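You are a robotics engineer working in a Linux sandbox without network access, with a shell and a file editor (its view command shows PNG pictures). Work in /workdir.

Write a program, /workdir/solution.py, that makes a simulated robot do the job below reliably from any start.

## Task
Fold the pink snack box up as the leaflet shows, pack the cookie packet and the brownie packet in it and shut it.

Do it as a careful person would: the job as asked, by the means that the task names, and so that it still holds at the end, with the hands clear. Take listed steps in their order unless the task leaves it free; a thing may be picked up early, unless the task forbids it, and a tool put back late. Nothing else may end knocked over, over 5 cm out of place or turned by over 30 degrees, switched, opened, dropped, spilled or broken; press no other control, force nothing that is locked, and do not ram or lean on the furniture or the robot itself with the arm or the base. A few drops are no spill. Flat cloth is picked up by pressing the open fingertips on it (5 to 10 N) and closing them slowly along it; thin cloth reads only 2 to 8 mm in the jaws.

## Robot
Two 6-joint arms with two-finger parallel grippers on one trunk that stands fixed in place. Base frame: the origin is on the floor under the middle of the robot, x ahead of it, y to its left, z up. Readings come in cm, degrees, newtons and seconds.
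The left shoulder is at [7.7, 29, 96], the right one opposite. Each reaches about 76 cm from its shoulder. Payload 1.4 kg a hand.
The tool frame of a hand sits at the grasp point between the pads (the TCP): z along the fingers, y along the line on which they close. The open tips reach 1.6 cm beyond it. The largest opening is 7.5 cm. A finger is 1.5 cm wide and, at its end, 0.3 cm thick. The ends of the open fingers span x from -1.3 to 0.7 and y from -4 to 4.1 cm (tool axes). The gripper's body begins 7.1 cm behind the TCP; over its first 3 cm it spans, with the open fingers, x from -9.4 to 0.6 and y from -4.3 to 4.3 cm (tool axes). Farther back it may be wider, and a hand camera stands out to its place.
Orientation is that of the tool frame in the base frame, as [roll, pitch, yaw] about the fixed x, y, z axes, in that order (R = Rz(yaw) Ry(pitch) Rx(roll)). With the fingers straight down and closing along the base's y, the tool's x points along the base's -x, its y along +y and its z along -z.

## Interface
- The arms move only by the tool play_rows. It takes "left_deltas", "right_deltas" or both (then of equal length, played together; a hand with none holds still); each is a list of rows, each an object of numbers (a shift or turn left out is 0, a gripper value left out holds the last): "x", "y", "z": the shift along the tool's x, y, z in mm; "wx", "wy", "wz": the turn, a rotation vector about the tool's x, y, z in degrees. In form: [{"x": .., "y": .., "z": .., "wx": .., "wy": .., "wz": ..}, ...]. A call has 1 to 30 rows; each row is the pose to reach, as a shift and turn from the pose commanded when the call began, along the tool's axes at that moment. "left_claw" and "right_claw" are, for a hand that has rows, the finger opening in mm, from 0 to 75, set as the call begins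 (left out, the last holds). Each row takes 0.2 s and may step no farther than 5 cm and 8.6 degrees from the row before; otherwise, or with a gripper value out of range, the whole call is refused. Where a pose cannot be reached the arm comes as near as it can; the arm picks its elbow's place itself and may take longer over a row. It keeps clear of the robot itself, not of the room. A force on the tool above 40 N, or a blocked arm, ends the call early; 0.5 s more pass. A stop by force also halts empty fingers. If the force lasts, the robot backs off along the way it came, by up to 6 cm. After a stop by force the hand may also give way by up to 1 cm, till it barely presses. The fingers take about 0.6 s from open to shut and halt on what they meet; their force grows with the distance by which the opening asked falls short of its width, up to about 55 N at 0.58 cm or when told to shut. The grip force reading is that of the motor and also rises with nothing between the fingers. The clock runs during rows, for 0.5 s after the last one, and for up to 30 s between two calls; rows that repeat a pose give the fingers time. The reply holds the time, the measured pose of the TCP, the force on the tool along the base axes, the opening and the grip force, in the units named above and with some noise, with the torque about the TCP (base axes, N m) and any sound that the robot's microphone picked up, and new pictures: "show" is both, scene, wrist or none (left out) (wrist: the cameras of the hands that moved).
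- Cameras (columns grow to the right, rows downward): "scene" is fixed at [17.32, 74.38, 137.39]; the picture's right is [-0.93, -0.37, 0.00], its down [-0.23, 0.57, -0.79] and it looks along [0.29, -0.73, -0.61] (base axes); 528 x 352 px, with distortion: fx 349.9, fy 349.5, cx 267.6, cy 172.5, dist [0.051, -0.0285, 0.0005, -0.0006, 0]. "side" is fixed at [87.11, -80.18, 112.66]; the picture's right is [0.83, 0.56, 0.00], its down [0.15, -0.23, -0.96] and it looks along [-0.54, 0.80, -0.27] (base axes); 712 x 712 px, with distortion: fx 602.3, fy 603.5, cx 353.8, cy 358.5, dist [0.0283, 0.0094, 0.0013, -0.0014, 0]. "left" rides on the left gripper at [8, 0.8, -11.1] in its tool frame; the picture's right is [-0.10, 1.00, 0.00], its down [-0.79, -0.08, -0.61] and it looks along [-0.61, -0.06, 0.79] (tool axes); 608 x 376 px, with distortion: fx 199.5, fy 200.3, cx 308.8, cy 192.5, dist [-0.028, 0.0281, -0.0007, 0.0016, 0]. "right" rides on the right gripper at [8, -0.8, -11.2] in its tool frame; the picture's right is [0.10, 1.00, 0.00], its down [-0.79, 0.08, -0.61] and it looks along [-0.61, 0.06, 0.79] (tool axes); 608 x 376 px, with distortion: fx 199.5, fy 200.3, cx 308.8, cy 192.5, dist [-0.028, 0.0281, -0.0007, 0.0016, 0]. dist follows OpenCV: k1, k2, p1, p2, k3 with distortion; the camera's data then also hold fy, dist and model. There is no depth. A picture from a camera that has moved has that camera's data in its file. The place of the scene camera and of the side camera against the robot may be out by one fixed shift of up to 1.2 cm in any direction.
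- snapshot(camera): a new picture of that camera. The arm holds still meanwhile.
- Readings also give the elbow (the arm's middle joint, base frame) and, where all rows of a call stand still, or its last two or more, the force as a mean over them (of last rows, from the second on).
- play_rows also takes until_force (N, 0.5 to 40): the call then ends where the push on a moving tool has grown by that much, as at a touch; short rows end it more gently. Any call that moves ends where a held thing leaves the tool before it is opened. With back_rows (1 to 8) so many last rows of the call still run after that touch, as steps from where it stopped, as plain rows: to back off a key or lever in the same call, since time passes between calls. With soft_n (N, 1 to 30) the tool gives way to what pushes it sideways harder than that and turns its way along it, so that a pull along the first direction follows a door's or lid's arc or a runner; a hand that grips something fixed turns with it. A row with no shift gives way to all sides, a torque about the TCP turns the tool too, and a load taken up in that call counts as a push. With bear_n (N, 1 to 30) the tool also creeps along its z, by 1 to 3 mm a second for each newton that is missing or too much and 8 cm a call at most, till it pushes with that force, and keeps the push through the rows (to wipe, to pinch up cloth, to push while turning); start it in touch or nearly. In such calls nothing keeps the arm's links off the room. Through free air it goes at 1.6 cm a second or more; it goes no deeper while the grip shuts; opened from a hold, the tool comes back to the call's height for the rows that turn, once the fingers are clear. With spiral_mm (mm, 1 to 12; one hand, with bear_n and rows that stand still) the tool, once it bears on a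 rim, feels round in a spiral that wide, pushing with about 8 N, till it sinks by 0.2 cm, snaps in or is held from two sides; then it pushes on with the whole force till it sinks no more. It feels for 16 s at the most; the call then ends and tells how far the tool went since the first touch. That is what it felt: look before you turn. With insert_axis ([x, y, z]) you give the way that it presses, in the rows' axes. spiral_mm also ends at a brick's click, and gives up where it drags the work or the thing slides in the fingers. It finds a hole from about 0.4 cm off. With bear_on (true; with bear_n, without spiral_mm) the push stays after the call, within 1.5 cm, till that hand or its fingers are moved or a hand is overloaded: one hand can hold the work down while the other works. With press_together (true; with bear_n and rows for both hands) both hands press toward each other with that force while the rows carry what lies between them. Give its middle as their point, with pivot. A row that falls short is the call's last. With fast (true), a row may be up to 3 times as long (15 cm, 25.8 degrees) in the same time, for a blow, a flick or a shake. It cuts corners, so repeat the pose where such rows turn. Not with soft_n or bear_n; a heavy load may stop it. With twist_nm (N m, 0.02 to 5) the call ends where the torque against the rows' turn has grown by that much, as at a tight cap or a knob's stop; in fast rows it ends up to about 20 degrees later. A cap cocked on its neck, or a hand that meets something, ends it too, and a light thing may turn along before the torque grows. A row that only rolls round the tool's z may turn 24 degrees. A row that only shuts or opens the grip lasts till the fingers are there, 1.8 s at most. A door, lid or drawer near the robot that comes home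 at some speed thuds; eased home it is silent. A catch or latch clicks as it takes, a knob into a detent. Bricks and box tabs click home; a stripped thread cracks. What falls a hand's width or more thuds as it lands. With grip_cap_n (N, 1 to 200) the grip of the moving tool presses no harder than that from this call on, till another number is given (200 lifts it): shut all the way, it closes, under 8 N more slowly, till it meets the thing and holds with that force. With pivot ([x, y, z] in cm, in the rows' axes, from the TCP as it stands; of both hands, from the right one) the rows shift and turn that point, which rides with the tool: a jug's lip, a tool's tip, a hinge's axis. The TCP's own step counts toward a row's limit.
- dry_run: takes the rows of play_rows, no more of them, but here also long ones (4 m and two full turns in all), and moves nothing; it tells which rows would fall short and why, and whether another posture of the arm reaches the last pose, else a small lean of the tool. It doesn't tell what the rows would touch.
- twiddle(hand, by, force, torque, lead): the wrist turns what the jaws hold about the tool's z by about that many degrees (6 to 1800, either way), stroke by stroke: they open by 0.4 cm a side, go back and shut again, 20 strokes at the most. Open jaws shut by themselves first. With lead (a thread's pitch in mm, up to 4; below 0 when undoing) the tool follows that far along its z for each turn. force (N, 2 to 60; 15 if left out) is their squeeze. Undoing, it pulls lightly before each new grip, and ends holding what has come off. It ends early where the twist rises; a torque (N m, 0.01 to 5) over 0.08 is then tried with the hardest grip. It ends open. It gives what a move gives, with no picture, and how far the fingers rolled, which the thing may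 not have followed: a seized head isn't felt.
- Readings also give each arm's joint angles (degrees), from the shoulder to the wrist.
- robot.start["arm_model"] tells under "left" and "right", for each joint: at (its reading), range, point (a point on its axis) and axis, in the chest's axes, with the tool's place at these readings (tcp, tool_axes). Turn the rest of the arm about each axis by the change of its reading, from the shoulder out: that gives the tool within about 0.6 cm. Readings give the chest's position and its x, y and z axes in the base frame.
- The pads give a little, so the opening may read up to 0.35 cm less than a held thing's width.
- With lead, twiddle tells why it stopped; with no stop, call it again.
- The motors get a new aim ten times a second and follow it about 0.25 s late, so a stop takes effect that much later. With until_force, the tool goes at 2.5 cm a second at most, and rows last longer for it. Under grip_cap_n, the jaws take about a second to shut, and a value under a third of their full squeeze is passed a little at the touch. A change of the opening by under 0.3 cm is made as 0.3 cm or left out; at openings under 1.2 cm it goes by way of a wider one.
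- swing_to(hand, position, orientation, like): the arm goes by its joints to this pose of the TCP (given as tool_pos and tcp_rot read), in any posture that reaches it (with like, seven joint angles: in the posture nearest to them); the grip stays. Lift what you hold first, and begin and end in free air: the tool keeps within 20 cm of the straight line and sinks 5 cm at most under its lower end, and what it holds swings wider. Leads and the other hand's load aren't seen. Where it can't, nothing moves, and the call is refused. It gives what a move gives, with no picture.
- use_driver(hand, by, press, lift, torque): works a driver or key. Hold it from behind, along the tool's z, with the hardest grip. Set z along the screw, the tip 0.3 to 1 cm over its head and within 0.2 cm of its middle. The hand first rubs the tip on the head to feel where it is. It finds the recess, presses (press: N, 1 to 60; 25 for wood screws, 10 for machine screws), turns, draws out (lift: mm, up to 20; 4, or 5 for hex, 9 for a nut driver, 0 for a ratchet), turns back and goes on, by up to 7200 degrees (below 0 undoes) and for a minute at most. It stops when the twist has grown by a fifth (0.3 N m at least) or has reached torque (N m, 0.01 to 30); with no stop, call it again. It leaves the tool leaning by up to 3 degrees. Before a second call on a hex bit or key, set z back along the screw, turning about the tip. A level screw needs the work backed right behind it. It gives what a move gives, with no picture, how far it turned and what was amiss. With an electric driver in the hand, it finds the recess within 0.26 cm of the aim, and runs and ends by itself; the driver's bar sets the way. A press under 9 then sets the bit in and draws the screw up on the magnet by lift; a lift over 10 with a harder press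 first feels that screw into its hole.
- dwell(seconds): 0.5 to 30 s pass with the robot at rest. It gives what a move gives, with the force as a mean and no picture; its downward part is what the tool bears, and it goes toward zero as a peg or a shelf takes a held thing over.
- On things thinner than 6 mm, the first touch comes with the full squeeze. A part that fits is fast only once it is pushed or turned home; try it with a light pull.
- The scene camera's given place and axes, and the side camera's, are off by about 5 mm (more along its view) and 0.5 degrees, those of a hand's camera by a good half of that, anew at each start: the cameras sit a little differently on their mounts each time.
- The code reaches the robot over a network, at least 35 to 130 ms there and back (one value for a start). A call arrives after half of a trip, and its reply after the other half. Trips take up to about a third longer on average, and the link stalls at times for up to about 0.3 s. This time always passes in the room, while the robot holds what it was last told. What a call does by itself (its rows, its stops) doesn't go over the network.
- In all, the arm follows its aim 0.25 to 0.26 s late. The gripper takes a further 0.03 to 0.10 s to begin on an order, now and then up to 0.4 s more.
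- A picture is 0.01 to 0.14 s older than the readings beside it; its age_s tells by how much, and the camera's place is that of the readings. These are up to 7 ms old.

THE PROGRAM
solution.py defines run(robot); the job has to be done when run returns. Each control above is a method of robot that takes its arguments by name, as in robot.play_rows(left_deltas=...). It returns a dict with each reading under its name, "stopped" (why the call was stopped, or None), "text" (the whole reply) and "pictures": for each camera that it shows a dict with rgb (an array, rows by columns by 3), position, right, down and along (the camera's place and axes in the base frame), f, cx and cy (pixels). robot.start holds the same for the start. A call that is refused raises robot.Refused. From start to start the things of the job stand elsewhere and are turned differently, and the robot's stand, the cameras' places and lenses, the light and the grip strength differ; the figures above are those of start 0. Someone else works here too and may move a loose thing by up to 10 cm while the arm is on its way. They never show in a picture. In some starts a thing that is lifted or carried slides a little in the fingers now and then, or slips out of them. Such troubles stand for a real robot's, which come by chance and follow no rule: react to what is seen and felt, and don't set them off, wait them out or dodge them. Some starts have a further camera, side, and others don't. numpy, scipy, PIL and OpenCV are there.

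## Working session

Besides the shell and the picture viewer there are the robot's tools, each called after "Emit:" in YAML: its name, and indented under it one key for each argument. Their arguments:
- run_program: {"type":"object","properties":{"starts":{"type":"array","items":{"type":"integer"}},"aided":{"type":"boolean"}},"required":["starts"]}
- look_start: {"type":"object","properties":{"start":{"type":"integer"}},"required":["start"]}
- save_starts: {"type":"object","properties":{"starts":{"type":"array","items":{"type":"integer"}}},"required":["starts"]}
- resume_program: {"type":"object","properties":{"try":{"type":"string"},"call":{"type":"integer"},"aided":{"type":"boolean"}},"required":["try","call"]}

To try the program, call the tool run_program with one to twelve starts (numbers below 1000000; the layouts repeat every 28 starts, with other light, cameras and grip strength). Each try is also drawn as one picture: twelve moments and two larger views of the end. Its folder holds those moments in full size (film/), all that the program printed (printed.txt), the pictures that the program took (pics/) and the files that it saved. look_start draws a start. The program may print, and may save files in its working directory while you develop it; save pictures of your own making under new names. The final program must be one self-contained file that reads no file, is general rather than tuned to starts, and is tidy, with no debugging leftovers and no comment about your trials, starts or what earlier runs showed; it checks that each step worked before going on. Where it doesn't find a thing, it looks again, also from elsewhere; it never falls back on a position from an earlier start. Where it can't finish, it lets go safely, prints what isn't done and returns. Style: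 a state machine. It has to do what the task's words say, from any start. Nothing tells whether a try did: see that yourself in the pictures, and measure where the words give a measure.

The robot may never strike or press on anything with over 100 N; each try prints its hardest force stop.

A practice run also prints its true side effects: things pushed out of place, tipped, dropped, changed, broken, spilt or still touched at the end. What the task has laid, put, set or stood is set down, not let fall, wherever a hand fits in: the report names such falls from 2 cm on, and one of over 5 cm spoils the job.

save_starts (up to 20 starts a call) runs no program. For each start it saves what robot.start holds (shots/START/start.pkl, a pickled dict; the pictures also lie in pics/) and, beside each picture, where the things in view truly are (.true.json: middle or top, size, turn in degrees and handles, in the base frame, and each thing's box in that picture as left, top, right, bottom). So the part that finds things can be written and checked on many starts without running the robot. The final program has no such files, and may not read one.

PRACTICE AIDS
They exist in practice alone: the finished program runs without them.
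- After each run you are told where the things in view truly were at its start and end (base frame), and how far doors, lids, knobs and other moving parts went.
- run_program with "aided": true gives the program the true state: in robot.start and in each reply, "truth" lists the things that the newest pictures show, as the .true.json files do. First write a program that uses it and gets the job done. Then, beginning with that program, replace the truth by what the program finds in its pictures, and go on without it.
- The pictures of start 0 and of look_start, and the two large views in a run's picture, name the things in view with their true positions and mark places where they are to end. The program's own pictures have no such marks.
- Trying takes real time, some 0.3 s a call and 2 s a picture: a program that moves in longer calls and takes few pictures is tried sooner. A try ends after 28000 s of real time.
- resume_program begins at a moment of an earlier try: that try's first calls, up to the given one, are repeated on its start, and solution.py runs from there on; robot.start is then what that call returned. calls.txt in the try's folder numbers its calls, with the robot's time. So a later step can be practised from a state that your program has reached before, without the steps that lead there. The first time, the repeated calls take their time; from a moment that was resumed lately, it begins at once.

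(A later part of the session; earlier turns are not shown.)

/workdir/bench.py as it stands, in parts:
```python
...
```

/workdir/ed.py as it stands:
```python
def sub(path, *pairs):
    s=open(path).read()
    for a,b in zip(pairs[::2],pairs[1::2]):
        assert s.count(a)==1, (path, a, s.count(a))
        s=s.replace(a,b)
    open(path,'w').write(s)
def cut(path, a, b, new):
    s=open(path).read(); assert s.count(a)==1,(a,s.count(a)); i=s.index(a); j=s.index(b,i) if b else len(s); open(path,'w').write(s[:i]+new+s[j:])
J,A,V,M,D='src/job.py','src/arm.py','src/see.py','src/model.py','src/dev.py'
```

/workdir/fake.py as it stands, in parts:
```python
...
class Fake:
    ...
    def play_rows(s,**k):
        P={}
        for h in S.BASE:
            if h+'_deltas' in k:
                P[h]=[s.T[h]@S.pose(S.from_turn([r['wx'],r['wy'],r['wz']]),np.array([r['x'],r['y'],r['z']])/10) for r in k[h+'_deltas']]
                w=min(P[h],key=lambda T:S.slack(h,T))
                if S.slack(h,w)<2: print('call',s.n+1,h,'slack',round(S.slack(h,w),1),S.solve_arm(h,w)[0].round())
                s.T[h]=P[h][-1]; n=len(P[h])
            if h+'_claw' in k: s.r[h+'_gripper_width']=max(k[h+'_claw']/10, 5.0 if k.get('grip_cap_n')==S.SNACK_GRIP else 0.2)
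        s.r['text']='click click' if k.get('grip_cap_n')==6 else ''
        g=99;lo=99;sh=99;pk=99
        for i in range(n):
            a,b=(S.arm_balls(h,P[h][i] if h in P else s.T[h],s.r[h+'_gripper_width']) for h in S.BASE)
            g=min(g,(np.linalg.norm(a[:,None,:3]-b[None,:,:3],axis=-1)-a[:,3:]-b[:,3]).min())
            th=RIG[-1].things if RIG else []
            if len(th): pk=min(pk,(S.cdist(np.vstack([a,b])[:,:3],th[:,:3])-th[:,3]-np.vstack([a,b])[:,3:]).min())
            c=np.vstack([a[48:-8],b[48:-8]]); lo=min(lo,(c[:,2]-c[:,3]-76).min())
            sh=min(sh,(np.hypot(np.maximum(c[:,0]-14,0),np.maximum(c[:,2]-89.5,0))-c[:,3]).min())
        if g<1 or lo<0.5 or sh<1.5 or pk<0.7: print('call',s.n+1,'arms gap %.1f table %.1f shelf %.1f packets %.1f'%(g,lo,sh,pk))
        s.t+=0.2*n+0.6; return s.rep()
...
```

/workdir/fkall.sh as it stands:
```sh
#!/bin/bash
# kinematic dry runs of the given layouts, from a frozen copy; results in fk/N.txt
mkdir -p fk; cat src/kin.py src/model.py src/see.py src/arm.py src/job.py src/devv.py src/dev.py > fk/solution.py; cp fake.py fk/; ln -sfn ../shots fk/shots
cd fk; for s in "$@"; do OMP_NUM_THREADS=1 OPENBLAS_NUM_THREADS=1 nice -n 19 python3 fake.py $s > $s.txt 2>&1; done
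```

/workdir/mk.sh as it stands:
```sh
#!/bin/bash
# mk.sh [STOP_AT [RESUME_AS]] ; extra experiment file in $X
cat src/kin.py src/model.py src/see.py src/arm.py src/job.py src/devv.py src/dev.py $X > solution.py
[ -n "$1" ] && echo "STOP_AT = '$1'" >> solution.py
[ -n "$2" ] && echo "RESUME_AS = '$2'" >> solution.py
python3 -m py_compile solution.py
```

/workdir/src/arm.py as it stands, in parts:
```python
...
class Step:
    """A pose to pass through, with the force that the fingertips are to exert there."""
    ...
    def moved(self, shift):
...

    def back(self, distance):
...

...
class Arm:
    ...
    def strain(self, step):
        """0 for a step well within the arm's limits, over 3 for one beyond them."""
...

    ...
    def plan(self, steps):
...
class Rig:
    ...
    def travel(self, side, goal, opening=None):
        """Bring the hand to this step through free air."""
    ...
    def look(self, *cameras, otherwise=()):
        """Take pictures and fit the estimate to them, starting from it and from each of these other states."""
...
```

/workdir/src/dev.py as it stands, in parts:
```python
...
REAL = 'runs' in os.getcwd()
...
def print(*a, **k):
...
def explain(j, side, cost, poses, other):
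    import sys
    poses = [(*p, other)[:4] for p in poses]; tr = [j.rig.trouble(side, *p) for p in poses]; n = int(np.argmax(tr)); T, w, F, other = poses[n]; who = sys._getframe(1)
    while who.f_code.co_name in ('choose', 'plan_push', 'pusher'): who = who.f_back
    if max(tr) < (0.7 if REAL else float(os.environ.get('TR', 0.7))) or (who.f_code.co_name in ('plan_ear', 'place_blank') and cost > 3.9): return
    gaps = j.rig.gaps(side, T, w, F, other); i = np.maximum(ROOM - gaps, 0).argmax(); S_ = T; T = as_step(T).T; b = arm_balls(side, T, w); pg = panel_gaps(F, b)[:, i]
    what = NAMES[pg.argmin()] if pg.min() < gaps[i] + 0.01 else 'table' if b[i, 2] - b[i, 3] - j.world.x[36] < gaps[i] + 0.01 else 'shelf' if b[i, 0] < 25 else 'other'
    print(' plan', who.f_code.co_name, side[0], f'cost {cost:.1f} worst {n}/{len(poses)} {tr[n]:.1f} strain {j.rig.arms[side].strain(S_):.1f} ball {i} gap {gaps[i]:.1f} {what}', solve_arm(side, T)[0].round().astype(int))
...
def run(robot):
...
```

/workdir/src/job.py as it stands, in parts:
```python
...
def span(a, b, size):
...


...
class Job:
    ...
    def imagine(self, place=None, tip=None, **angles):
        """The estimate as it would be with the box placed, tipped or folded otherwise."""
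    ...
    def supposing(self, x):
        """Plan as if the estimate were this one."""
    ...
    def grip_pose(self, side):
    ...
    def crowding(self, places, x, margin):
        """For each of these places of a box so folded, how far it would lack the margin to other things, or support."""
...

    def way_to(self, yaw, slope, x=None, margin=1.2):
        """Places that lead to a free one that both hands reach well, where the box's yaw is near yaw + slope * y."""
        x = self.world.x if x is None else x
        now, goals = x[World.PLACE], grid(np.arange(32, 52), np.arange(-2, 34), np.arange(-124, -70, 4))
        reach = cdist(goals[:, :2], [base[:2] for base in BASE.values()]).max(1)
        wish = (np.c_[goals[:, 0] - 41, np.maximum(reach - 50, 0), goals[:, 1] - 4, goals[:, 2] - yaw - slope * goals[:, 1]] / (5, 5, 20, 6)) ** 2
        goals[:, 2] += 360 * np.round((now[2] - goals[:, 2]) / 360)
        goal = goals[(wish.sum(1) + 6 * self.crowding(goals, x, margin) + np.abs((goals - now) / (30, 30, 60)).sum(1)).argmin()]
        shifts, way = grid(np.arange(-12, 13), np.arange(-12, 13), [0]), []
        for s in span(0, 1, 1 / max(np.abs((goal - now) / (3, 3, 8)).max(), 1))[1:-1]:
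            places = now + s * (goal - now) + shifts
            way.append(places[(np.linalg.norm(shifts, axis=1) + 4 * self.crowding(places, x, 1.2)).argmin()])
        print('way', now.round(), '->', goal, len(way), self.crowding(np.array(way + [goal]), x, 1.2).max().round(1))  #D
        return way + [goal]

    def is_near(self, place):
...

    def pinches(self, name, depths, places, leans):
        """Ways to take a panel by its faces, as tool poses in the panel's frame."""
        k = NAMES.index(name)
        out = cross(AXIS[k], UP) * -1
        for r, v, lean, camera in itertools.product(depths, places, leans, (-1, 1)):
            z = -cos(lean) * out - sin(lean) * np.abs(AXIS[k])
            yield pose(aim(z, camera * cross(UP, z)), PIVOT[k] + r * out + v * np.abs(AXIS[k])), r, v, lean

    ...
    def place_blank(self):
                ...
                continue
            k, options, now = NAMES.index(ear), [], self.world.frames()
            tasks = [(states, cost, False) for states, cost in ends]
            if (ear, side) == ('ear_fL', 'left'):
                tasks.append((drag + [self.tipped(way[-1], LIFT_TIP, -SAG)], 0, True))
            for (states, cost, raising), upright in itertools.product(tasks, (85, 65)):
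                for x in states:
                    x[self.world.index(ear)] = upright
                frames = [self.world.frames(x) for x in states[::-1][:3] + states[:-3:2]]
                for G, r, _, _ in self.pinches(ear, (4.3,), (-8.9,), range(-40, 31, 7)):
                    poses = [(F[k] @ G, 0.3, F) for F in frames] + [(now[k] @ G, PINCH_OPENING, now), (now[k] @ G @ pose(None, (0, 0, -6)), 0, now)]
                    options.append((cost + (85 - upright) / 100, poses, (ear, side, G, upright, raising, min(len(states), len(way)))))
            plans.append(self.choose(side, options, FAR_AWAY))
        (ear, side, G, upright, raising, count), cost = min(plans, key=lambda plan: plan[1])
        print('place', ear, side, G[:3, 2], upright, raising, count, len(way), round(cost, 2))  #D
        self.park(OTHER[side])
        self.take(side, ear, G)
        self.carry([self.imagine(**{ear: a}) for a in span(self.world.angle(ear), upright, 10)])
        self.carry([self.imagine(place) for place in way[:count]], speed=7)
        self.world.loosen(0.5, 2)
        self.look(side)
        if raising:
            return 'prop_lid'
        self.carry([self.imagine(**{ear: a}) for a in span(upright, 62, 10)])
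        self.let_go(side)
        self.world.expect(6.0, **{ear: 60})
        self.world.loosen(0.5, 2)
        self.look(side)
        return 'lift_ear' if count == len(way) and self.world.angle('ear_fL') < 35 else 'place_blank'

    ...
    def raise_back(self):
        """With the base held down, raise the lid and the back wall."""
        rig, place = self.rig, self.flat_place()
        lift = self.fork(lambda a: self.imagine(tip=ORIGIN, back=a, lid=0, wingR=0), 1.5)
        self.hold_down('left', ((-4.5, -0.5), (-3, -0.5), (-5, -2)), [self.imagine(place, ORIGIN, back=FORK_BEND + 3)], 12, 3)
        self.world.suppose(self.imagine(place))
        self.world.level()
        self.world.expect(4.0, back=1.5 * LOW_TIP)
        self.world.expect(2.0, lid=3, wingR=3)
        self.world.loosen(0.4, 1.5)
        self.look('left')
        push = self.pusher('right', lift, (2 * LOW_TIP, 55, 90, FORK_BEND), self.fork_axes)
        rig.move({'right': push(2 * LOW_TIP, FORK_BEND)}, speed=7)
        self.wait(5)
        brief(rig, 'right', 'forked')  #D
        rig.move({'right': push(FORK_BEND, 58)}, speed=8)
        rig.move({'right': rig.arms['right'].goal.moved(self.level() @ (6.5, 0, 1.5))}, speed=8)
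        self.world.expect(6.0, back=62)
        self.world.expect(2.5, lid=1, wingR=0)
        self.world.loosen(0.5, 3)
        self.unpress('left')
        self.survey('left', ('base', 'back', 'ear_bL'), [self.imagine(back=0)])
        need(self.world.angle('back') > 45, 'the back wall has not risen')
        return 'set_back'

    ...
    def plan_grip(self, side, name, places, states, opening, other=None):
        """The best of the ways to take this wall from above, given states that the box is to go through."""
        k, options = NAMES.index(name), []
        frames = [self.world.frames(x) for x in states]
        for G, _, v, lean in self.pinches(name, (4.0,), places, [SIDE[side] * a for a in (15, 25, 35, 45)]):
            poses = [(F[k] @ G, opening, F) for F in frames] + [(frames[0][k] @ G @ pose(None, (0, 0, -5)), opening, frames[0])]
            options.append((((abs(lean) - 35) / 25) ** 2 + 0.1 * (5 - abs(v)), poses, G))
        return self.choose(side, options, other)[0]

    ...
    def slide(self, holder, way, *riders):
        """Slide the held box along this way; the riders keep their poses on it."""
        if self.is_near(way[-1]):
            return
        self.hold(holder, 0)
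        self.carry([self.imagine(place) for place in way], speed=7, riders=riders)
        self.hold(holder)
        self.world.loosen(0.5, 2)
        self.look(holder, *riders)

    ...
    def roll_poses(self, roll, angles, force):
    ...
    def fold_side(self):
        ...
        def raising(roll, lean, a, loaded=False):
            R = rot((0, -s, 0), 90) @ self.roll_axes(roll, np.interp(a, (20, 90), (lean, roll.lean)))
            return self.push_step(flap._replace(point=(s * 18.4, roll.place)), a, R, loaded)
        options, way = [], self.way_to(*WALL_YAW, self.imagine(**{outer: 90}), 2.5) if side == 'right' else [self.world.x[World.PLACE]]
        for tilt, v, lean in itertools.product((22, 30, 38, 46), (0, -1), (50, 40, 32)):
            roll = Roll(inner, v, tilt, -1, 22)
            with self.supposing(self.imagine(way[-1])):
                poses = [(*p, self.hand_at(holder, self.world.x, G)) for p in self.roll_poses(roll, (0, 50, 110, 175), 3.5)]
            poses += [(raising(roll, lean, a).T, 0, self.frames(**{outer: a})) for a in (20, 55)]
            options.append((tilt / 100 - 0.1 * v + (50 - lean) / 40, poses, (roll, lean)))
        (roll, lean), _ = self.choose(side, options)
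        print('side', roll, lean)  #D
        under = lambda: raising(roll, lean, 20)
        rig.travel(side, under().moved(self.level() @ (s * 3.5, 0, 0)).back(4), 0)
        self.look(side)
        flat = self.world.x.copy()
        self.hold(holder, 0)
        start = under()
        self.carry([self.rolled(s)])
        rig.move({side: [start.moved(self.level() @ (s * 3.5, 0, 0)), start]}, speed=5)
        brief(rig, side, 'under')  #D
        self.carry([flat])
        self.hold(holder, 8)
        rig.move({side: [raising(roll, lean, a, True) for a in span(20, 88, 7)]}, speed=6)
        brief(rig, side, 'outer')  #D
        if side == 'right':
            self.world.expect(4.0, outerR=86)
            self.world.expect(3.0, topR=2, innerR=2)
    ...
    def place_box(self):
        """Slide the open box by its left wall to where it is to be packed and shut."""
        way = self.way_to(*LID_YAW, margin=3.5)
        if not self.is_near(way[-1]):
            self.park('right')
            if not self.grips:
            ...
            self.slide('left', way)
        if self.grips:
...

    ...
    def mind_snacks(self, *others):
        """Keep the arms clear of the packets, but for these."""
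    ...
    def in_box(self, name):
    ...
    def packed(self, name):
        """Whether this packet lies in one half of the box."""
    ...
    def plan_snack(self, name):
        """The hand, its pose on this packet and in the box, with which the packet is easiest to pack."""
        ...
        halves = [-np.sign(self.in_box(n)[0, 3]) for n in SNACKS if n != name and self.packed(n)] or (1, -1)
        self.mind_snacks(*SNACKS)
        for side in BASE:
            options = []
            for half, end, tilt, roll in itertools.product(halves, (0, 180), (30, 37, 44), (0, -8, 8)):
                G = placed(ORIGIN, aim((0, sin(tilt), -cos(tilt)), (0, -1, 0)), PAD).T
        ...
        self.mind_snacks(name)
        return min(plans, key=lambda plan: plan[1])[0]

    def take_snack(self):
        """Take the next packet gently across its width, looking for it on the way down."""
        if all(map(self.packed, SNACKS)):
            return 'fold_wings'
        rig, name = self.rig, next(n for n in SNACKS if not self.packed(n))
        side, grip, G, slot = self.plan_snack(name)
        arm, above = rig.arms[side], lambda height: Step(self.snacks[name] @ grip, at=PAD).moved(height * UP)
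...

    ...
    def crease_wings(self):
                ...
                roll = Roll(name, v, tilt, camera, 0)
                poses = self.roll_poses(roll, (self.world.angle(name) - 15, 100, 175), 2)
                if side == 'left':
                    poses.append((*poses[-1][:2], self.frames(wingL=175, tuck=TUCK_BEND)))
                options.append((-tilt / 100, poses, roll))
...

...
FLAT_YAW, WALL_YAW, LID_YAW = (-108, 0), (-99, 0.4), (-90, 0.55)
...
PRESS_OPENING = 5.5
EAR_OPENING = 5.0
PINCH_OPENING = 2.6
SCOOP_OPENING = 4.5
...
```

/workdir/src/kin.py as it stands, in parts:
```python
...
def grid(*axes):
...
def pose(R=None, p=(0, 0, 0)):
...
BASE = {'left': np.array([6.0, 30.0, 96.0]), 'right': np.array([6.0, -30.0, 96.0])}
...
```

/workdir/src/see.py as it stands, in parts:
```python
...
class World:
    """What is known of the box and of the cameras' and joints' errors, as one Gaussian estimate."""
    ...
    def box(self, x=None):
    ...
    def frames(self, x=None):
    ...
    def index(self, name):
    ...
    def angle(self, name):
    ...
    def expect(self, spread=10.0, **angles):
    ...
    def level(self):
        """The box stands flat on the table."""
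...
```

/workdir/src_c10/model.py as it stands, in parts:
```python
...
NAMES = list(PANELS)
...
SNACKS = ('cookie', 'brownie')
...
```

```bash
cd /workdir && python3 - <<'E'
from ed import *
cut(J,"    def way_to(","    def pinches(",'''    def way_to(self, yaw, slope, x=None, margin=1.2, worth=1.0):
        """Places that lead to a free one that both hands reach well, where the box's yaw is near yaw + slope * y."""
        x = self.world.x if x is None else x
        now = x[World.PLACE]
        goals = np.vstack([now, grid(np.arange(32, 52), np.arange(-2, 36), np.arange(-124, -70, 4))])
        goals[:, 2] += 360 * np.round((now[2] - goals[:, 2]) / 360)
        ahead, left, turn = goals.T
        reach = cdist(goals[:, :2], [base[:2] for base in BASE.values()]).max(1)
        faults = ((ahead - 41) / 5, np.maximum(38 - ahead, 0) / 1.5, np.maximum(reach - 50, 0) / 5, (left - 4) / 20,
                  ((turn - yaw - slope * left + 180) % 360 - 180) / 6)
        cost = np.square(faults).sum(0) + 6 * self.crowding(goals, x, margin) + np.abs((goals - now) / (30, 30, 60)).sum(1)
        goal = goals[cost.argmin()] if cost.min() + worth < cost[0] else now
        shifts, way = grid(np.arange(-12, 13), np.arange(-12, 13), [0]), []
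        for s in span(0, 1, 1 / max(np.abs((goal - now) / (3, 3, 8)).max(), 1))[1:-1]:
            places = now + s * (goal - now) + shifts
            way.append(places[(np.linalg.norm(shifts, axis=1) + 4 * self.crowding(places, x, 1.2)).argmin()])
        print('way', now.round(), '->', goal.round(), len(way), cost[0].round(1), cost.min().round(1), self.crowding(np.array(way + [goal]), x, 1.2).max().round(1))  #D
        return way + [goal]

    def is_at(self, place):
        return np.abs(place - self.world.x[World.PLACE]).max() < 0.5

''')
sub(J,"        if self.is_near(way[-1]):\n            return\n","        if self.is_at(way[-1]):\n            return\n",
"""        way = self.way_to(*LID_YAW, margin=3.5)
        if not self.is_near(way[-1]):
""","""        loose, ways = [name for name in SNACKS if not self.packed(name)], []
        for margin in (2.5, 5, 8, 11) if loose else (1.2,):
            way = self.way_to(*LID_YAW, margin=margin, worth=1 if self.grips else 3)
            with self.supposing(self.imagine(way[-1])):
                cost = max((self.plan_snack(name)[1] for name in loose), default=0)
            ways.append((cost + margin / 10, way))
            if cost < 2:
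                break
        self.mind_snacks(*filter(self.packed, SNACKS))
        way, inside = min(ways, key=operator.itemgetter(0))[1], {n: self.in_box(n) for n in SNACKS if n not in loose}
        if not self.is_at(way[-1]):
""",
"""            self.look('left')
        return 'take_snack'
""","""            self.look('left')
        self.snacks.update({name: self.world.box() @ T for name, T in inside.items()})
        return 'take_snack' if loose else 'fold_wings'
""",
"""        if all(map(self.packed, SNACKS)):
            return 'fold_wings'
""","""        if all(map(self.packed, SNACKS)):
            return 'place_box'
""",
"        return min(plans, key=lambda plan: plan[1])[0]\n\n    def take_snack","        return min(plans, key=operator.itemgetter(1))\n\n    def take_snack",
"side, grip, G, slot = self.plan_snack(name)","side, grip, G, slot = self.plan_snack(name)[0]",
"""        self.mind_snacks(*SNACKS)
        for side in BASE:
            options = []
            for half""","""        self.mind_snacks(*SNACKS)
        for side in BASE:
            options = []
            for half""",
"for G, _, v, lean in self.pinches(name, (4.0,), places,","for G, _, v, lean in self.pinches(name, (4.0 if name == 'front' else 4.8,), places,")
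s=open('fake.py').read()
s=s.replace("5.0 if k.get('grip_cap_n')==S.SNACK_GRIP else 0.2)","5.0 if k.get('grip_cap_n')==S.SNACK_GRIP else 0.5 if k.get('grip_cap_n')==20 else 0.2)")
open('fake.py','w').write(s)
sub(D,"if max(tr) < (0.7 if REAL","if max(tr) < (1.0 if REAL","os.environ.get('TR', 0.7)","os.environ.get('TR', 1.2)")
E
./mk.sh && (./fkall.sh 10 1 9 27 26 8 13 22 > /dev/null 2>&1 &) ; sleep 5; (cd fk; for s in 16 5 6 11 20 18 19 0; do OMP_NUM_THREADS=1 OPENBLAS_NUM_THREADS=1 python3 fake.py $s > $s.txt 2>&1; done) & sleep 420; cd /workdir/fk; for s in 10 1 9 27 16 5 6 11; do echo "--- $s"; grep -v "^==\|click\|slid\|Roll(\|^{\|^tuck\|^ \[\|^lead\|lid seen" $s.txt | cut -c1-150; done
```

```text
--- 10
 plan plan_ear l cost 1.8 worst 0/3 1.4 strain 1.4 ball 0 gap 0.4 ear_fR [-12  75  35  77  70 -89]
plan_ear ('ear_fL', 'left') 1.05 [ 0.12  0.   -0.99] holder [ 5.4  -3.29  0.73] [ 0.02  0.67 -0.74]
way [ 43.  21. -13.] -> [  37.   23. -112.] 12 267.8 9.5 1.1
place ear_fL left [ 0.92 -0.39  0.  ] 85 True 13 13 0.31
way [  37.   23. -112.] -> [ 38.  27. -88.] 2 21.0 11.7 0.0
 plan plan_grip l cost 1.4 worst 0/3 1.3 strain 0.0 ball 16 gap -0.4 ear_fL [ 29  32 125  41  59 -58]
way [ 38.  27. -88.] -> [ 38.  17. -92.] 3 11.1 3.1 0.0
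way [ 38.  17. -92.] -> [ 38.  17. -80.] 1 6.2 2.9 0.0
call 244 arms gap 18.9 table 5.0 shelf 8.3 packets 0.4
way [ 38.  17. -80.] -> [ 38.  17. -80.] 0 2.7 1.9 0.0
time 601 calls 332
--- 1
plan_ear ('ear_fL', 'right') 1.86 [ 0.11  0.5  -0.86] holder [ 2.57 -0.75  0.4 ] [ 0.12 -0.17 -0.98]
way [52. 18.  7.] -> [  40.   21. -108.] 14 384.5 9.2 0.3
 plan place_blank l cost 1.4 worst 10/12 1.4 strain 1.4 ball 0 gap 1.2 ear_fL [ -21   31  141  -36   78 -113]
place ear_fL left [ 0.87 -0.5   0.  ] 85 True 15 15 1.39
call 53 left slack 0.5 [12. 52. 71. 87. 78. 44.]
way [  40.   21. -108.] -> [ 37.  22. -92.] 1 14.3 6.8 0.0
 plan plan_grip l cost 1.3 worst 1/3 1.3 strain 1.3 ball 0 gap 1.2 front [ 14  19 131  46  47 113]
way [ 37.  22. -92.] -> [ 38.  14. -92.] 2 6.4 1.7 0.0
way [ 38.  14. -92.] -> [ 38.  13. -84.] 0 4.0 1.3 0.0
 plan plan_snack l cost 3.8 worst 0/4 2.2 strain 0.0 ball 46 gap -0.3 wingR [-47  62  58  52 127 -64]
 plan plan_snack r cost 3.4 worst 0/4 2.2 strain 0.0 ball 46 gap -0.3 wingR [ 34  37 108  -3  89  14]
way [ 38.  14. -92.] -> [ 38.  16. -84.] 0 15.4 2.6 0.0
call 244 arms gap 20.3 table 5.0 shelf 8.9 packets 0.4
way [ 38.  16. -84.] -> [ 38.  16. -84.] 0 2.4 1.0 0.0
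call 250 left slack 1.9 [ 21.  32.  82.  86.  39. 114.]
time 586 calls 332
--- 9
plan_ear ('ear_fL', 'right') 1.63 [ 0.11 -0.34 -0.93] holder [ 5.56 -4.51  0.52] [ 0.2  -0.32 -0.93]
way [46. 14. 51.] -> [  39.   14. -104.] 19 706.9 4.7 0.2
place ear_fL right [1.   0.09 0.  ] 85 False 10 20 7.22
way [ 42.  14. -26.] -> [  39.   14. -104.] 9 186.8 3.3 0.2
place ear_fL left [ 1.   -0.03  0.  ] 85 True 10 10 0.23
way [  39.   14. -104.] -> [  38.   12. -100.] 0 4.5 1.9 0.0
way [  38.   12. -100.] -> [ 40.   8. -96.] 1 1.8 0.4 0.0
way [ 40.   8. -96.] -> [ 40.   7. -88.] 0 3.1 0.3 0.0
 plan plan_snack l cost 28.2 worst 0/4 26.6 strain 6.8 ball 74 gap -2.3 tuck [-35  81  25  41  59  50]
 plan plan_snack l cost 9.0 worst 0/4 7.5 strain 0.0 ball 71 gap -0.8 lid [-44  62  58  34  74  45]
 plan plan_snack l cost 28.2 worst 0/4 26.6 strain 6.8 ball 74 gap -2.3 tuck [-35  81  25  41  59  50]
 plan plan_snack l cost 9.0 worst 0/4 7.5 strain 0.0 ball 71 gap -0.8 lid [-44  62  58  34  74  45]
call 259 arms gap 25.2 table 6.7 shelf 11.2 packets 0.4
way [ 40.   7. -88.] -> [ 40.   7. -88.] 0 0.2 0.1 0.0
time 606 calls 347
--- 27
plan_ear ('ear_fL', 'right') 0.84 [ 0.12  0.   -0.99] holder [ 5.15 -0.92  0.52] [ 0.15 -0.34 -0.93]
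way [52.  2. 29.] -> [  41.    6. -108.] 17 527.2 2.8 0.0
place ear_fL right [0.95 0.33 0.  ] 85 False 15 18 5.22
call 46 right slack -3.0 [63. 82. 14. 87. 64. 56.]
call 47 right slack -3.0 [65. 84. 14. 87. 60. 59.]
call 48 right slack -3.0 [65. 83. 14. 87. 60. 60.]
way [ 43.   5. -85.] -> [  41.    6. -108.] 2 14.7 0.5 0.0
place ear_fL left [1.   0.09 0.  ] 85 True 3 3 0.22
call 51 right slack -3.0 [66. 79. 14. 87. 61. 61.]
way [  41.    6. -108.] -> [ 41.   6. -96.] 1 3.6 0.2 0.0
 plan square_back r cost 1.9 worst 0/6 1.4 strain 0.0 ball 44 gap -0.0 wingR [ 17  59  56  37 133   8]
way [ 41.   6. -96.] -> [ 41.   6. -96.] 0 0.0 0.0 0.0
way [ 41.   6. -96.] -> [ 41.   5. -88.] 0 2.4 0.2 0.0
 plan plan_snack l cost 1147.5 worst 2/4 1146.0 strain 1145.9 ball 74 gap 1.8 other [-51  78  14  81 120 -92]
 plan plan_snack l cost 2979.7 worst 2/4 2978.2 strain 2978.2 ball 75 gap 1.8 other [-51  80  14  79 120 -92]
 plan plan_snack l cost 1147.5 worst 2/4 1146.0 strain 1145.9 ball 74 gap 1.8 other [-51  78  14  81 120 -92]
 plan plan_snack l cost 2979.7 worst 2/4 2978.2 strain 2978.2 ball 75 gap 1.8 other [-51  80  14  79 120 -92]
call 254 arms gap 27.2 table 6.7 shelf 12.2 packets 0.4
way [ 41.   5. -88.] -> [ 41.   5. -88.] 0 0.0 0.0 0.0
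call 292 right slack -0.7 [ 44.  49.  25.  82. 100. -48.]
call 294 right slack 0.8 [ 44.  49.  28.  79. 100. -48.]
time 603 calls 342
--- 16
plan_ear ('ear_fL', 'left') 0.37 [ 0.12  0.   -0.99] holder [ 5.26 -8.39  0.42] [ 0.21  0.49 -0.85]
way [  41.   30. -121.] -> [  38.   25. -104.] 2 21.3 9.9 0.0
 plan place_blank l cost 3.1 worst 0/6 2.9 strain 0.0 ball 66 gap 0.2 shelf [ 50  17 151   0  25  51]
place ear_fL left [0.77 0.64 0.  ] 65 True 3 3 3.12
 plan prop_lid r cost 6.9 worst 12/30 2.4 strain 0.0 ball 21 gap -0.3 other [ 30  69  63  -7 127  63]
call 52 arms gap 31.3 table 3.5 shelf -1.2 packets 2.5
call 53 arms gap 25.2 table 6.2 shelf 0.6 packets 2.5
call 61 arms gap 21.4 table 4.7 shelf 8.2 packets 0.6
call 62 arms gap 18.7 table 4.7 shelf 11.2 packets 0.6
call 65 arms gap 16.8 table 4.7 shelf 6.0 packets 0.6
call 66 arms gap 16.7 table 4.7 shelf 9.3 packets 0.6
 plan raise_back r cost 4.8 worst 0/16 3.5 strain 0.0 ball 21 gap -0.6 other [ 29  68  67 -13 128  69]
way [  38.   25. -104.] -> [  37.   11. -104.] 4 15.2 4.4 0.0
 plan fold_ear r cost 5.7 worst 0/27 2.7 strain 0.0 ball 55 gap 0.0 wingR [ 25  61  60  59 125 -31]
call 131 arms gap 16.6 table 6.1 shelf 13.0 packets 0.1
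call 132 arms gap 6.7 table 2.2 shelf 5.9 packets 0.2
way [  37.   11. -104.] -> [ 38.  19. -92.] 2 11.7 4.5 0.0
call 150 arms gap 14.4 table 7.1 shelf 0.7 packets 6.3
call 152 arms gap 25.7 table 7.1 shelf 0.7 packets 14.3
call 153 arms gap 26.4 table 5.3 shelf 0.7 packets 14.3
call 154 arms gap 22.9 table 4.9 shelf 1.2 packets 10.4
way [ 38.  19. -92.] -> [ 38.  18. -80.] 1 8.3 3.4 0.0
 plan plan_snack l cost 3.4 worst 2/4 1.9 strain 0.0 ball 44 gap -0.2 wingR [-37  46  71  39 110 -21]
 plan plan_snack r cost 4.5 worst 2/4 4.1 strain 0.0 ball 44 gap -0.8 wingR [42 50 65 40 62 46]
way [ 38.  19. -92.] -> [ 37.  20. -76.] 1 23.3 5.4 0.0
call 244 arms gap 35.2 table 6.7 shelf 9.2 packets 0.4
way [ 37.  20. -76.] -> [ 37.  20. -76.] 0 5.1 2.9 0.0
time 584 calls 331
--- 5
 plan calibrate r cost 20.4 worst 0/1 17.6 strain 17.6 ball 0 gap 10.2 back [51 76 14 45 90  0]
call 4 right slack -3.0 [51. 76. 14. 45. 90. -0.]
call 6 right slack -2.6 [51. 75. 18. 42. 91.  7.]
plan_ear ('ear_fR', 'left') 208.11 [-0.12  0.   -0.99] holder [-2.52 -0.74  0.78] [ 0.43  0.51 -0.74]
call 20 right slack -3.0 [  52.   90.   14.   35.   88. -118.]
call 21 right slack -3.0 [  52.   90.   14.   35.   88. -118.]
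call 22 right slack -3.0 [  52.   90.   14.   35.   88. -118.]
call 23 right slack -3.0 [  52.   90.   14.   35.   88. -118.]
call 24 right slack -3.0 [  52.   91.   14.   33.   88. -118.]
call 35 right slack -3.0 [  52.   90.   14.   35.   88. -118.]
way [ 54.  30. 158.] -> [ 42.  18. 252.] 11 282.7 6.9 0.1
place ear_fR left [-0.87 -0.5   0.  ] 85 False 12 12 5.55
call 38 right slack -3.0 [  51.   89.   14.   36.   88. -118.]
call 49 left slack 0.5 [-38.  63.  66.  88.  98. -30.]
call 50 left slack 0.5 [-40.  66.  63.  88. 101. -33.]
call 51 left slack 0.5 [-41.  74.  36.  88. 100. -34.]
plan_ear ('ear_fL', 'left') 0.12 [ 0.12  0.   -0.99] holder [ 5.32 -7.5   0.42] [ 0.2   0.07 -0.98]
call 54 left slack 0.5 [-36.  68.  42.  88.  98. -29.]
way [ 42.  18. 252.] -> [ 42.  18. 252.] 0 4.6 4.6 0.0
place ear_fL left [0.9  0.44 0.  ] 85 True 1 1 0.19
way [ 42.  18. 252.] -> [ 39.  17. 260.] 0 11.8 5.3 0.1
 plan fold_ear r cost 5.3 worst 26/27 1.5 strain 0.0 ball 71 gap 0.6 other [59 55 75 29 44 91]
way [ 39.  17. 260.] -> [ 39.  12. 268.] 1 5.0 1.2 0.0
way [ 39.  12. 268.] -> [ 39.  12. 276.] 0 2.8 0.9 0.0
 plan plan_snack l cost 2.6 worst 2/4 1.9 strain 0.0 ball 44 gap -0.2 wingR [-41  57  51  47 107 -31]
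 plan plan_snack l cost 2.6 worst 2/4 1.9 strain 0.0 ball 44 gap -0.2 wingR [-41  57  51  47 107 -31]
call 279 arms gap 21.8 table 6.7 shelf 10.1 packets 0.4
way [ 39.  12. 276.] -> [ 39.  12. 276.] 0 0.8 0.5 0.0
call 317 right slack 0.3 [ 46.  48.  27.  81. 101. -50.]
call 319 right slack 1.9 [ 46.  48.  30.  78. 101. -50.]
time 646 calls 367
--- 6
plan_ear ('ear_fL', 'left') 0.17 [ 0.12  0.   -0.99] holder [ 5.27 -8.14  0.37] [ 0.16  0.34 -0.93]
way [ 40.  29. -90.] -> [  38.   20. -108.] 3 24.1 5.2 0.0
place ear_fL left [ 1.   -0.03  0.  ] 85 True 4 4 0.23
way [  38.   20. -108.] -> [  37.   20. -100.] 0 12.6 7.3 0.0
 plan plan_grip l cost 1.4 worst 0/3 1.3 strain 0.0 ball 16 gap -0.4 ear_fL [ 16  32 125  40  59 -59]
way [  37.   20. -100.] -> [ 38.  14. -92.] 1 7.1 1.8 0.0
way [ 38.  14. -92.] -> [ 38.  14. -84.] 0 4.0 1.6 0.0
 plan plan_snack l cost 121.2 worst 2/4 119.7 strain 119.7 ball 0 gap 7.4 table [-39  76  14  82  60  90]
 plan plan_snack l cost 121.2 worst 2/4 119.7 strain 119.7 ball 0 gap 7.4 table [-39  76  14  82  60  90]
call 243 arms gap 19.9 table 6.7 shelf 9.1 packets 0.4
way [ 38.  14. -84.] -> [ 38.  14. -84.] 0 1.5 0.9 0.0
time 569 calls 331
--- 11
plan_ear ('ear_fL', 'left') 0.56 [ 0.11 -0.34 -0.93] holder [ 4.76 -8.66  0.42] [-0.05  0.2  -0.98]
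way [ 36.  27. -76.] -> [  38.   21. -108.] 3 47.2 6.1 0.3
place ear_fL left [ 0.92 -0.39  0.  ] 85 True 4 4 0.37
way [  38.   21. -108.] -> [ 39.  21. -92.] 1 13.7 5.9 0.0
way [ 39.  21. -92.] -> [ 40.  11. -96.] 3 5.6 1.1 0.0
call 154 arms gap 22.9 table 4.9 shelf 8.7 packets 0.1
way [ 40.  11. -96.] -> [ 39.  12. -84.] 1 4.6 1.1 0.0
 plan plan_snack l cost 4.4 worst 0/4 2.9 strain 0.0 ball 71 gap 0.1 wingR [-45  53  74  32  67  61]
 plan plan_snack l cost 4.4 worst 0/4 2.9 strain 0.0 ball 71 gap 0.1 wingR [-45  53  74  32  67  61]
call 243 arms gap 21.8 table 6.7 shelf 10.1 packets 0.4
way [ 39.  12. -84.] -> [ 39.  12. -84.] 0 0.8 0.6 0.0
call 281 right slack 0.3 [ 46.  48.  27.  81. 101. -50.]
call 283 right slack 1.9 [ 46.  48.  30.  78. 101. -50.]
time 577 calls 331
```

```bash
cd /workdir && cat > t19.py <<'E'
import sys; sys.argv=['x','27']
from bench import *
S.STOP_AT='prop_lid'
_c=S.Job.carry
def carry(j,states,*a,**k):
    for side in j.grips:
        G=j.grip_pose(side); print(side,G[:3].round(2).tolist(), [round(j.rig.arms[side].strain(j.world.frames(x)[NAMES.index(j.grips[side])]@G),1) for x in states])
    return _c(j,states,*a,**k)
S.Job.carry=carry
S.run(Fake(27))
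E
python3 t19.py 2>&1 | tail -22; cd fk; for s in 26 8 13 22 20 18 19 0; do echo "--- $s"; grep -v "^==\|click\|slid\|Roll(\|^{\|^tuck\|^ \[\|^lead\|lid seen\|plan_snack l" $s.txt | cut -c1-150; done
```

```text
== 0 t0 c2 -> find_blank 
== 0 t0 c5 -> calibrate 
== 17 t26 c6 -> map_table 
== 17 t26 c9 -> lift_ear 
plan_ear ('ear_fL', 'right') 0.84 [ 0.12  0.   -0.99] holder [ 5.15 -0.92  0.52] [ 0.15 -0.34 -0.93]
== 35 t64 c11 -> place_blank 
way [52.  2. 29.] -> [  41.    6. -108.] 17 527.2 2.8 0.0
place ear_fL right [0.95 0.33 0.  ] 85 False 15 18 5.22
right [[0.33, 0.0, 0.95, -12.8], [-0.95, 0.0, 0.33, -8.9], [-0.0, -1.0, 0.0, 0.13]] [0.0, 0.0, 0.0, 0.0]
right [[0.33, 0.0, 0.95, -12.8], [-0.95, 0.0, 0.33, -8.9], [-0.0, -1.0, 0.0, 0.13]] [0.0, 0.0, 0.0, 0.0, 0.0, 0.0, 0.0, 0.0, 0.0, 0.0, 0.0, 0.0, 0.0, 0.0, 0.0]
right [[0.33, 0.0, 0.95, -12.8], [-0.95, 0.0, 0.33, -8.9], [-0.0, -1.0, 0.0, 0.13]] [0.0, 23.5, 151.1, 383.5]
call 46 right slack -3.0 [63. 82. 14. 87. 64. 56.]
call 47 right slack -3.0 [65. 84. 14. 87. 60. 59.]
call 48 right slack -3.0 [65. 83. 14. 87. 60. 60.]
== 50 t92 c14 -> place_blank 
way [ 43.   5. -85.] -> [  41.    6. -108.] 2 14.7 0.5 0.0
place ear_fL left [1.   0.09 0.  ] 85 True 3 3 0.22
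call 51 right slack -3.0 [66. 79. 14. 87. 61. 61.]
left [[0.09, -0.0, 1.0, -12.8], [-1.0, 0.0, 0.09, -8.9], [-0.0, -1.0, -0.0, 0.13]] [0.0, 0.0, 0.0, 0.0]
left [[0.09, -0.0, 1.0, -12.8], [-1.0, 0.0, 0.09, -8.9], [-0.0, -1.0, -0.0, 0.13]] [0.0, 0.0, 0.0]
== 61 t107 c15 -> prop_lid 
--- 26
plan_ear ('ear_fL', 'left') 0.37 [ 0.12  0.   -0.99] holder [ 5.24 -8.28  0.42] [ 0.26  0.46 -0.85]
way [  46.   28. -104.] -> [  41.   20. -112.] 2 23.4 6.5 0.0
place ear_fL left [0.84 0.54 0.  ] 85 True 3 3 0.17
way [  41.   20. -112.] -> [ 38.  22. -92.] 2 17.8 6.6 0.0
way [ 38.  22. -92.] -> [ 38.  13. -92.] 2 6.2 1.5 0.0
way [ 38.  13. -92.] -> [ 39.  13. -84.] 0 3.4 1.3 0.0
call 243 arms gap 21.1 table 6.7 shelf 10.1 packets 0.4
way [ 39.  13. -84.] -> [ 39.  13. -84.] 0 1.1 0.6 0.0
--- 8
plan_ear ('ear_fL', 'left') 0.1 [ 0.12  0.   -0.99] holder [ 1.28 -8.66  0.55] [-0.01  0.37 -0.93]
place ear_fL left [1.   0.09 0.  ] 85 True 2 2 0.22 [ 43.  17. -90.] 0.2
 plan set_back r cost 8.0 worst 0/18 2.0 strain 0.5 ball 44 gap 0.0 wingR [ 25  76  65 -36 128 111]
shift to [ 44.  17. -90.]
 plan fold_ear r cost 10.5 worst 0/27 6.5 strain 0.0 ball 60 gap -1.0 other [ 24  74  44  44 121  93]
call 131 arms gap 14.8 table 2.2 shelf 18.9 packets -0.0
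call 132 arms gap 6.7 table 2.2 shelf 14.8 packets 0.1
 plan square_back r cost 2.1 worst 0/6 0.9 strain 0.0 ball 17 gap 0.0 wingR [ 23  81  46 -11 151  98]
 plan plan_snack r cost 3.8 worst 3/4 3.4 strain 3.4 ball 0 gap 5.7 lid [59 70 31 47 58 53]
 plan plan_snack r cost 3.8 worst 3/4 3.4 strain 3.4 ball 0 gap 5.7 lid [59 70 31 47 58 53]
call 228 arms gap 15.9 table 3.3 shelf 12.7 packets 0.7
call 229 arms gap 17.4 table 3.3 shelf 12.7 packets 0.3
 plan take_wings l cost 3.9 worst 5/6 3.7 strain 3.7 ball 0 gap 1.7 wingL [ 6 44 54 87 60 97]
call 235 left slack 0.5 [ 8. 46. 47. 87. 60. 99.]
call 237 left slack 0.5 [ 7. 44. 53. 87. 60. 98.]
 plan take_wings r cost 3.8 worst 0/6 1.5 strain 1.4 ball 34 gap 0.0 wingR [60 70 35 55 13 69]
aside 75
time 560 calls 306
--- 13
call 9 right slack 0.1 [51. 74. 26. 35. 90.  0.]
plan_ear ('ear_fL', 'left') 0.17 [ 0.12  0.   -0.99] holder [ 5.3  -8.1   0.37] [ 0.22  0.3  -0.93]
place ear_fL left [1.   0.09 0.  ] 85 True 3 3 0.22 [ 44.  17. -95.] 0.0
 plan set_back r cost 5.6 worst 0/18 1.4 strain 0.0 ball 44 gap -0.0 wingR [ 22  82  47 -16 147 101]
route right lack 0.01
shift to [ 44.  17. -90.]
 plan fold_ear r cost 12.5 worst 0/27 9.2 strain 0.0 ball 60 gap -1.4 other [ 24  74  44  44 121  93]
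call 131 arms gap 14.8 table 2.2 shelf 19.0 packets -0.4
call 132 arms gap 6.7 table 2.2 shelf 14.8 packets -0.1
 plan square_back r cost 2.1 worst 0/6 0.9 strain 0.0 ball 17 gap 0.0 wingR [ 23  81  46 -11 151  98]
call 154 arms gap 23.2 table 4.3 shelf 14.7 packets 0.0
 plan plan_snack r cost 3.8 worst 3/4 3.4 strain 3.4 ball 0 gap 5.7 lid [59 70 31 47 58 53]
 plan plan_snack r cost 3.8 worst 3/4 3.4 strain 3.4 ball 0 gap 5.7 lid [59 70 31 47 58 53]
call 228 arms gap 15.9 table 3.3 shelf 12.7 packets 0.7
call 229 arms gap 17.4 table 3.3 shelf 12.7 packets 0.3
 plan take_wings l cost 3.9 worst 5/6 3.7 strain 3.7 ball 0 gap 1.7 wingL [ 6 44 54 87 60 97]
call 235 left slack 0.5 [ 8. 46. 47. 88. 60. 99.]
call 237 left slack 0.5 [ 7. 45. 50. 88. 60. 98.]
 plan take_wings r cost 3.8 worst 0/6 1.5 strain 1.4 ball 34 gap 0.0 wingR [60 70 35 55 13 69]
aside 75
time 559 calls 306
--- 22
plan_ear ('ear_fL', 'left') 1.08 [ 0.11 -0.34 -0.93] holder [ 4.87 -4.3   0.55] [-0.1   0.36 -0.93]
 plan place_blank l cost 3.0 worst 5/6 3.0 strain 3.0 ball 0 gap 2.4 ear_fL [33 49 89 86 79 43]
place ear_fL left [ 0.87 -0.5   0.  ] 85 True 4 4 3.03 [  33.   18. -100.] 0.0
 plan raise_front r cost 236.0 worst 8/11 154.1 strain 154.1 ball 34 gap 0.3 wingR [ 35  32  76  72 153 169]
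call 58 right slack -59.3 [  34.   26.   88.   60.  157. -177.]
call 59 right slack -22.9 [ 34.  28.  85.  63. 156. 141.]
call 60 right slack -59.4 [  35.   26.   87.   63.  156. -177.]
call 61 right slack 0.5 [  33.   22.  103.   11.  159. -117.]
 plan raise_back r cost 243.2 worst 9/16 185.1 strain 185.1 ball 0 gap 4.9 wingR [ 28  45 111 -16 172 175]
call 70 right slack -58.8 [ 28.  46. 116. -24. 172. 177.]
call 71 right slack -24.5 [ 28.  46. 113. -19. 172. 143.]
call 73 right slack -58.9 [ 28.  46. 116. -26. 172. 177.]
call 74 right slack 0.5 [  28.   42.  114.  -40.  165. -117.]
 plan set_back r cost 3.3 worst 0/18 0.7 strain 0.0 ball 41 gap 0.1 wingR [ 26  64  80 -19 158  88]
shift to [ 46.  19. -80.]
 plan fold_ear l cost 3.5 worst 26/27 1.7 strain 1.3 ball 55 gap 0.8 ear_fL [   7   32  127   -6   67 -113]
 plan fold_ear r cost 117.5 worst 0/27 113.7 strain 113.4 ball 13 gap -0.0 ear_bR [ 27  89  14  63 122 145]
call 133 right slack -3.0 [ 24.  85.  14.  69. 123. 118.]
call 135 right slack -3.0 [ 25.  87.  14.  66. 123. 118.]
call 136 right slack -3.0 [ 26.  89.  14.  62. 122. 118.]
 plan square_back r cost 25.6 worst 0/6 21.1 strain 19.7 ball 20 gap -0.0 wingR [ 26  98  14  -5 136 107]
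call 151 right slack -3.0 [ 25.  98.  14.  -4. 137. 107.]
call 152 right slack -3.0 [ 27.  98.  14.  -4. 136. 107.]
 plan fold_side r cost 2.0 worst 4/6 1.2 strain 0.0 ball 48 gap 0.4 other [ 27  45 103  -8 107  32]
call 158 arms gap 22.9 table 3.9 shelf 19.2 packets 0.3
 plan plan_snack r cost 18.0 worst 3/4 17.6 strain 17.6 ball 0 gap 3.4 topR [56 78 14 59 55 33]
 plan plan_snack r cost 18.0 worst 3/4 17.6 strain 17.6 ball 0 gap 5.7 lid [57 79 14 50 64 42]
call 229 right slack -3.0 [57. 79. 14. 49. 64. 42.]
call 231 right slack -3.0 [57. 80. 14. 49. 64. 42.]
call 232 right slack -2.3 [57. 78. 20. 45. 64. 42.]
call 232 arms gap 15.6 table 3.3 shelf 12.1 packets 0.7
call 233 arms gap 17.2 table 3.3 shelf 12.1 packets 0.3
call 234 right slack -3.0 [57. 79. 14. 50. 64. 42.]
call 235 right slack -3.0 [57. 78. 14. 51. 67. 34.]
 plan take_wings l cost 1.3 worst 5/6 1.2 strain 1.2 ball 0 gap 1.7 wingL [16 42 61 82 48 97]
call 239 left slack 0.5 [ 17.  43.  55.  87.  48. 100.]
aside 75
time 589 calls 310
--- 20
plan_ear ('ear_fL', 'left') 0.12 [ 0.12  0.   -0.99] holder [ 4.8  -8.73  0.42] [-0.03  0.2  -0.98]
way [ 42.  24. -87.] -> [  38.   21. -108.] 2 25.9 6.3 0.2
place ear_fL left [ 1.   -0.03  0.  ] 85 True 3 3 0.23
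way [  38.   21. -108.] -> [ 37.  22. -92.] 1 13.9 6.8 0.0
 plan plan_grip l cost 1.3 worst 1/3 1.3 strain 1.3 ball 0 gap 1.2 front [ 14  19 131  46  47 113]
way [ 37.  22. -92.] -> [ 40.  13. -92.] 2 6.4 1.7 0.0
call 154 arms gap 22.7 table 3.0 shelf 4.1 packets 0.3
way [ 40.  13. -92.] -> [ 39.  13. -84.] 0 3.5 1.3 0.0
call 243 arms gap 21.1 table 6.7 shelf 10.1 packets 0.4
way [ 39.  13. -84.] -> [ 39.  13. -84.] 0 1.1 0.7 0.0
time 580 calls 331
--- 18
plan_ear ('ear_fL', 'left') 0.17 [ 0.12  0.   -0.99] holder [ 5.27 -8.14  0.37] [ 0.18  0.33 -0.93]
way [ 41.  30. -74.] -> [  37.   19. -112.] 4 48.1 5.7 0.0
place ear_fL left [ 0.99 -0.16  0.  ] 85 True 5 5 0.27
--- 19
plan_ear ('ear_fL', 'left') 0.12 [ 0.12  0.   -0.99] holder [ 5.94 -7.72  0.4 ] [ 0.2   0.04 -0.98]
place ear_fL left [ 0.99 -0.16  0.  ] 85 True 4 4 0.27 [ 40.  18. -95.] 0.0
 plan set_back r cost 5.5 worst 0/18 1.9 strain 0.0 ball 50 gap 0.1 wingR [ 26  72  45  12 138  29]
shift to [ 38.   3. -95.]
 plan fold_ear r cost 3.4 worst 0/27 0.8 strain 0.0 ball 37 gap -0.3 other [ 10  50  91  26 123  53]
call 131 arms gap 15.7 table 3.2 shelf 13.3 packets 0.3
 plan square_back r cost 1.8 worst 0/6 0.9 strain 0.0 ball 17 gap -0.0 wingR [ 14  60  53  66 125  91]
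 plan plan_snack r cost 62.3 worst 2/4 61.1 strain 61.1 ball 0 gap 8.4 table [ 18  77  14  80 127 -88]
call 207 left slack -0.1 [-35.  50.  26.  48.  66.  38.]
call 229 arms gap 26.0 table 5.0 shelf 8.8 packets 0.4
aside 65
time 555 calls 306
--- 0
plan_ear ('ear_fL', 'left') 0.21 [ 0.12 -0.17 -0.98] holder [ 1.26 -8.6   0.55] [-0.07  0.37 -0.93]
place ear_fL left [ 0.96 -0.28  0.  ] 85 True 4 4 0.29 [ 39.   8. -95.] 0.0
 plan raise_back r cost 4.0 worst 0/16 2.2 strain 0.0 ball 52 gap 0.0 other [ 11  70  71 -20 157  61]
 plan set_back r cost 4.3 worst 3/18 1.4 strain 0.0 ball 44 gap 0.0 wingR [ 20  61  53  51 136  32]
shift to [ 44.   9. -90.]
 plan fold_ear r cost 5.5 worst 0/27 2.5 strain 2.1 ball 51 gap 0.9 wingR [ 18  77  33  55 122  26]
 plan square_back r cost 2.0 worst 0/6 0.9 strain 0.0 ball 17 gap 0.0 wingR [ 15  73  60 -10 158  89]
call 228 arms gap 26.0 table 6.7 shelf 15.2 packets 0.4
call 234 left slack 1.7 [  8.  47.  58.  86.  37. 103.]
aside 65
time 546 calls 305
```

```bash
cd /workdir && python3 - <<'E'
from ed import *
sub(J,"""                frames = [self.world.frames(x) for x in states[::-1][:3] + states[:-3:2]]
""","""                last = states[-1] if raising else self.imagine(states[-1][World.PLACE], **{ear: EAR_REST})
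                frames = [self.world.frames(x) for x in [last] + states[::-1][:3] + states[:-3:2]]
""",
"""                    poses = [(F[k] @ G, 0.3, F) for F in frames] + [(now[k] @ G, PINCH_OPENING, now), (now[k] @ G @ pose(None, (0, 0, -6)), 0, now)]
""","""                    poses = [(F[k] @ G, 0.3, F) for F in frames] + [(now[k] @ G, PINCH_OPENING, now)]
                    poses += [(Step(F[k] @ G).back(5.5), 0, F) for F in (now, frames[0])[:2 - raising]]
""",
"span(upright, 62, 10)","span(upright, EAR_REST, 10)",
"self.world.expect(6.0, **{ear: 60})","self.world.expect(6.0, **{ear: EAR_REST - 2})",
"EAR_OPENING = 5.0","EAR_OPENING = 5.0\nEAR_REST = 62.0",
"""                poses = self.roll_poses(roll, (self.world.angle(name) - 15, 100, 175), 2)
""","""                poses = self.roll_poses(roll, (self.world.angle(name) - 15, 100, 175), 2)
                poses.insert(0, (poses[0][0].back(3), *poses[0][1:]))
""",
"""            options.append((tilt / 100 - 0.1 * v + (50 - lean) / 40, poses, (roll, lean)))
""","""            poses.append((raising(roll, lean, 20).moved(self.level() @ (s * 2.5, 0, 0)), 0, self.world.frames()))
            options.append((tilt / 100 - 0.1 * v + (50 - lean) / 40, poses, (roll, lean)))
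""",
"rig.travel(side, under().moved(self.level() @ (s * 3.5, 0, 0)).back(4), 0)","rig.travel(side, under().moved(self.level() @ (s * 3.5, 0, 0.6)).back(4), 0)",
"[start.moved(self.level() @ (s * 3.5, 0, 0)), start]","[start.moved(self.level() @ (s * 3.3, 0, 0.6)), start]")
E
./mk.sh fold_ears
```

```text
(no output)
```

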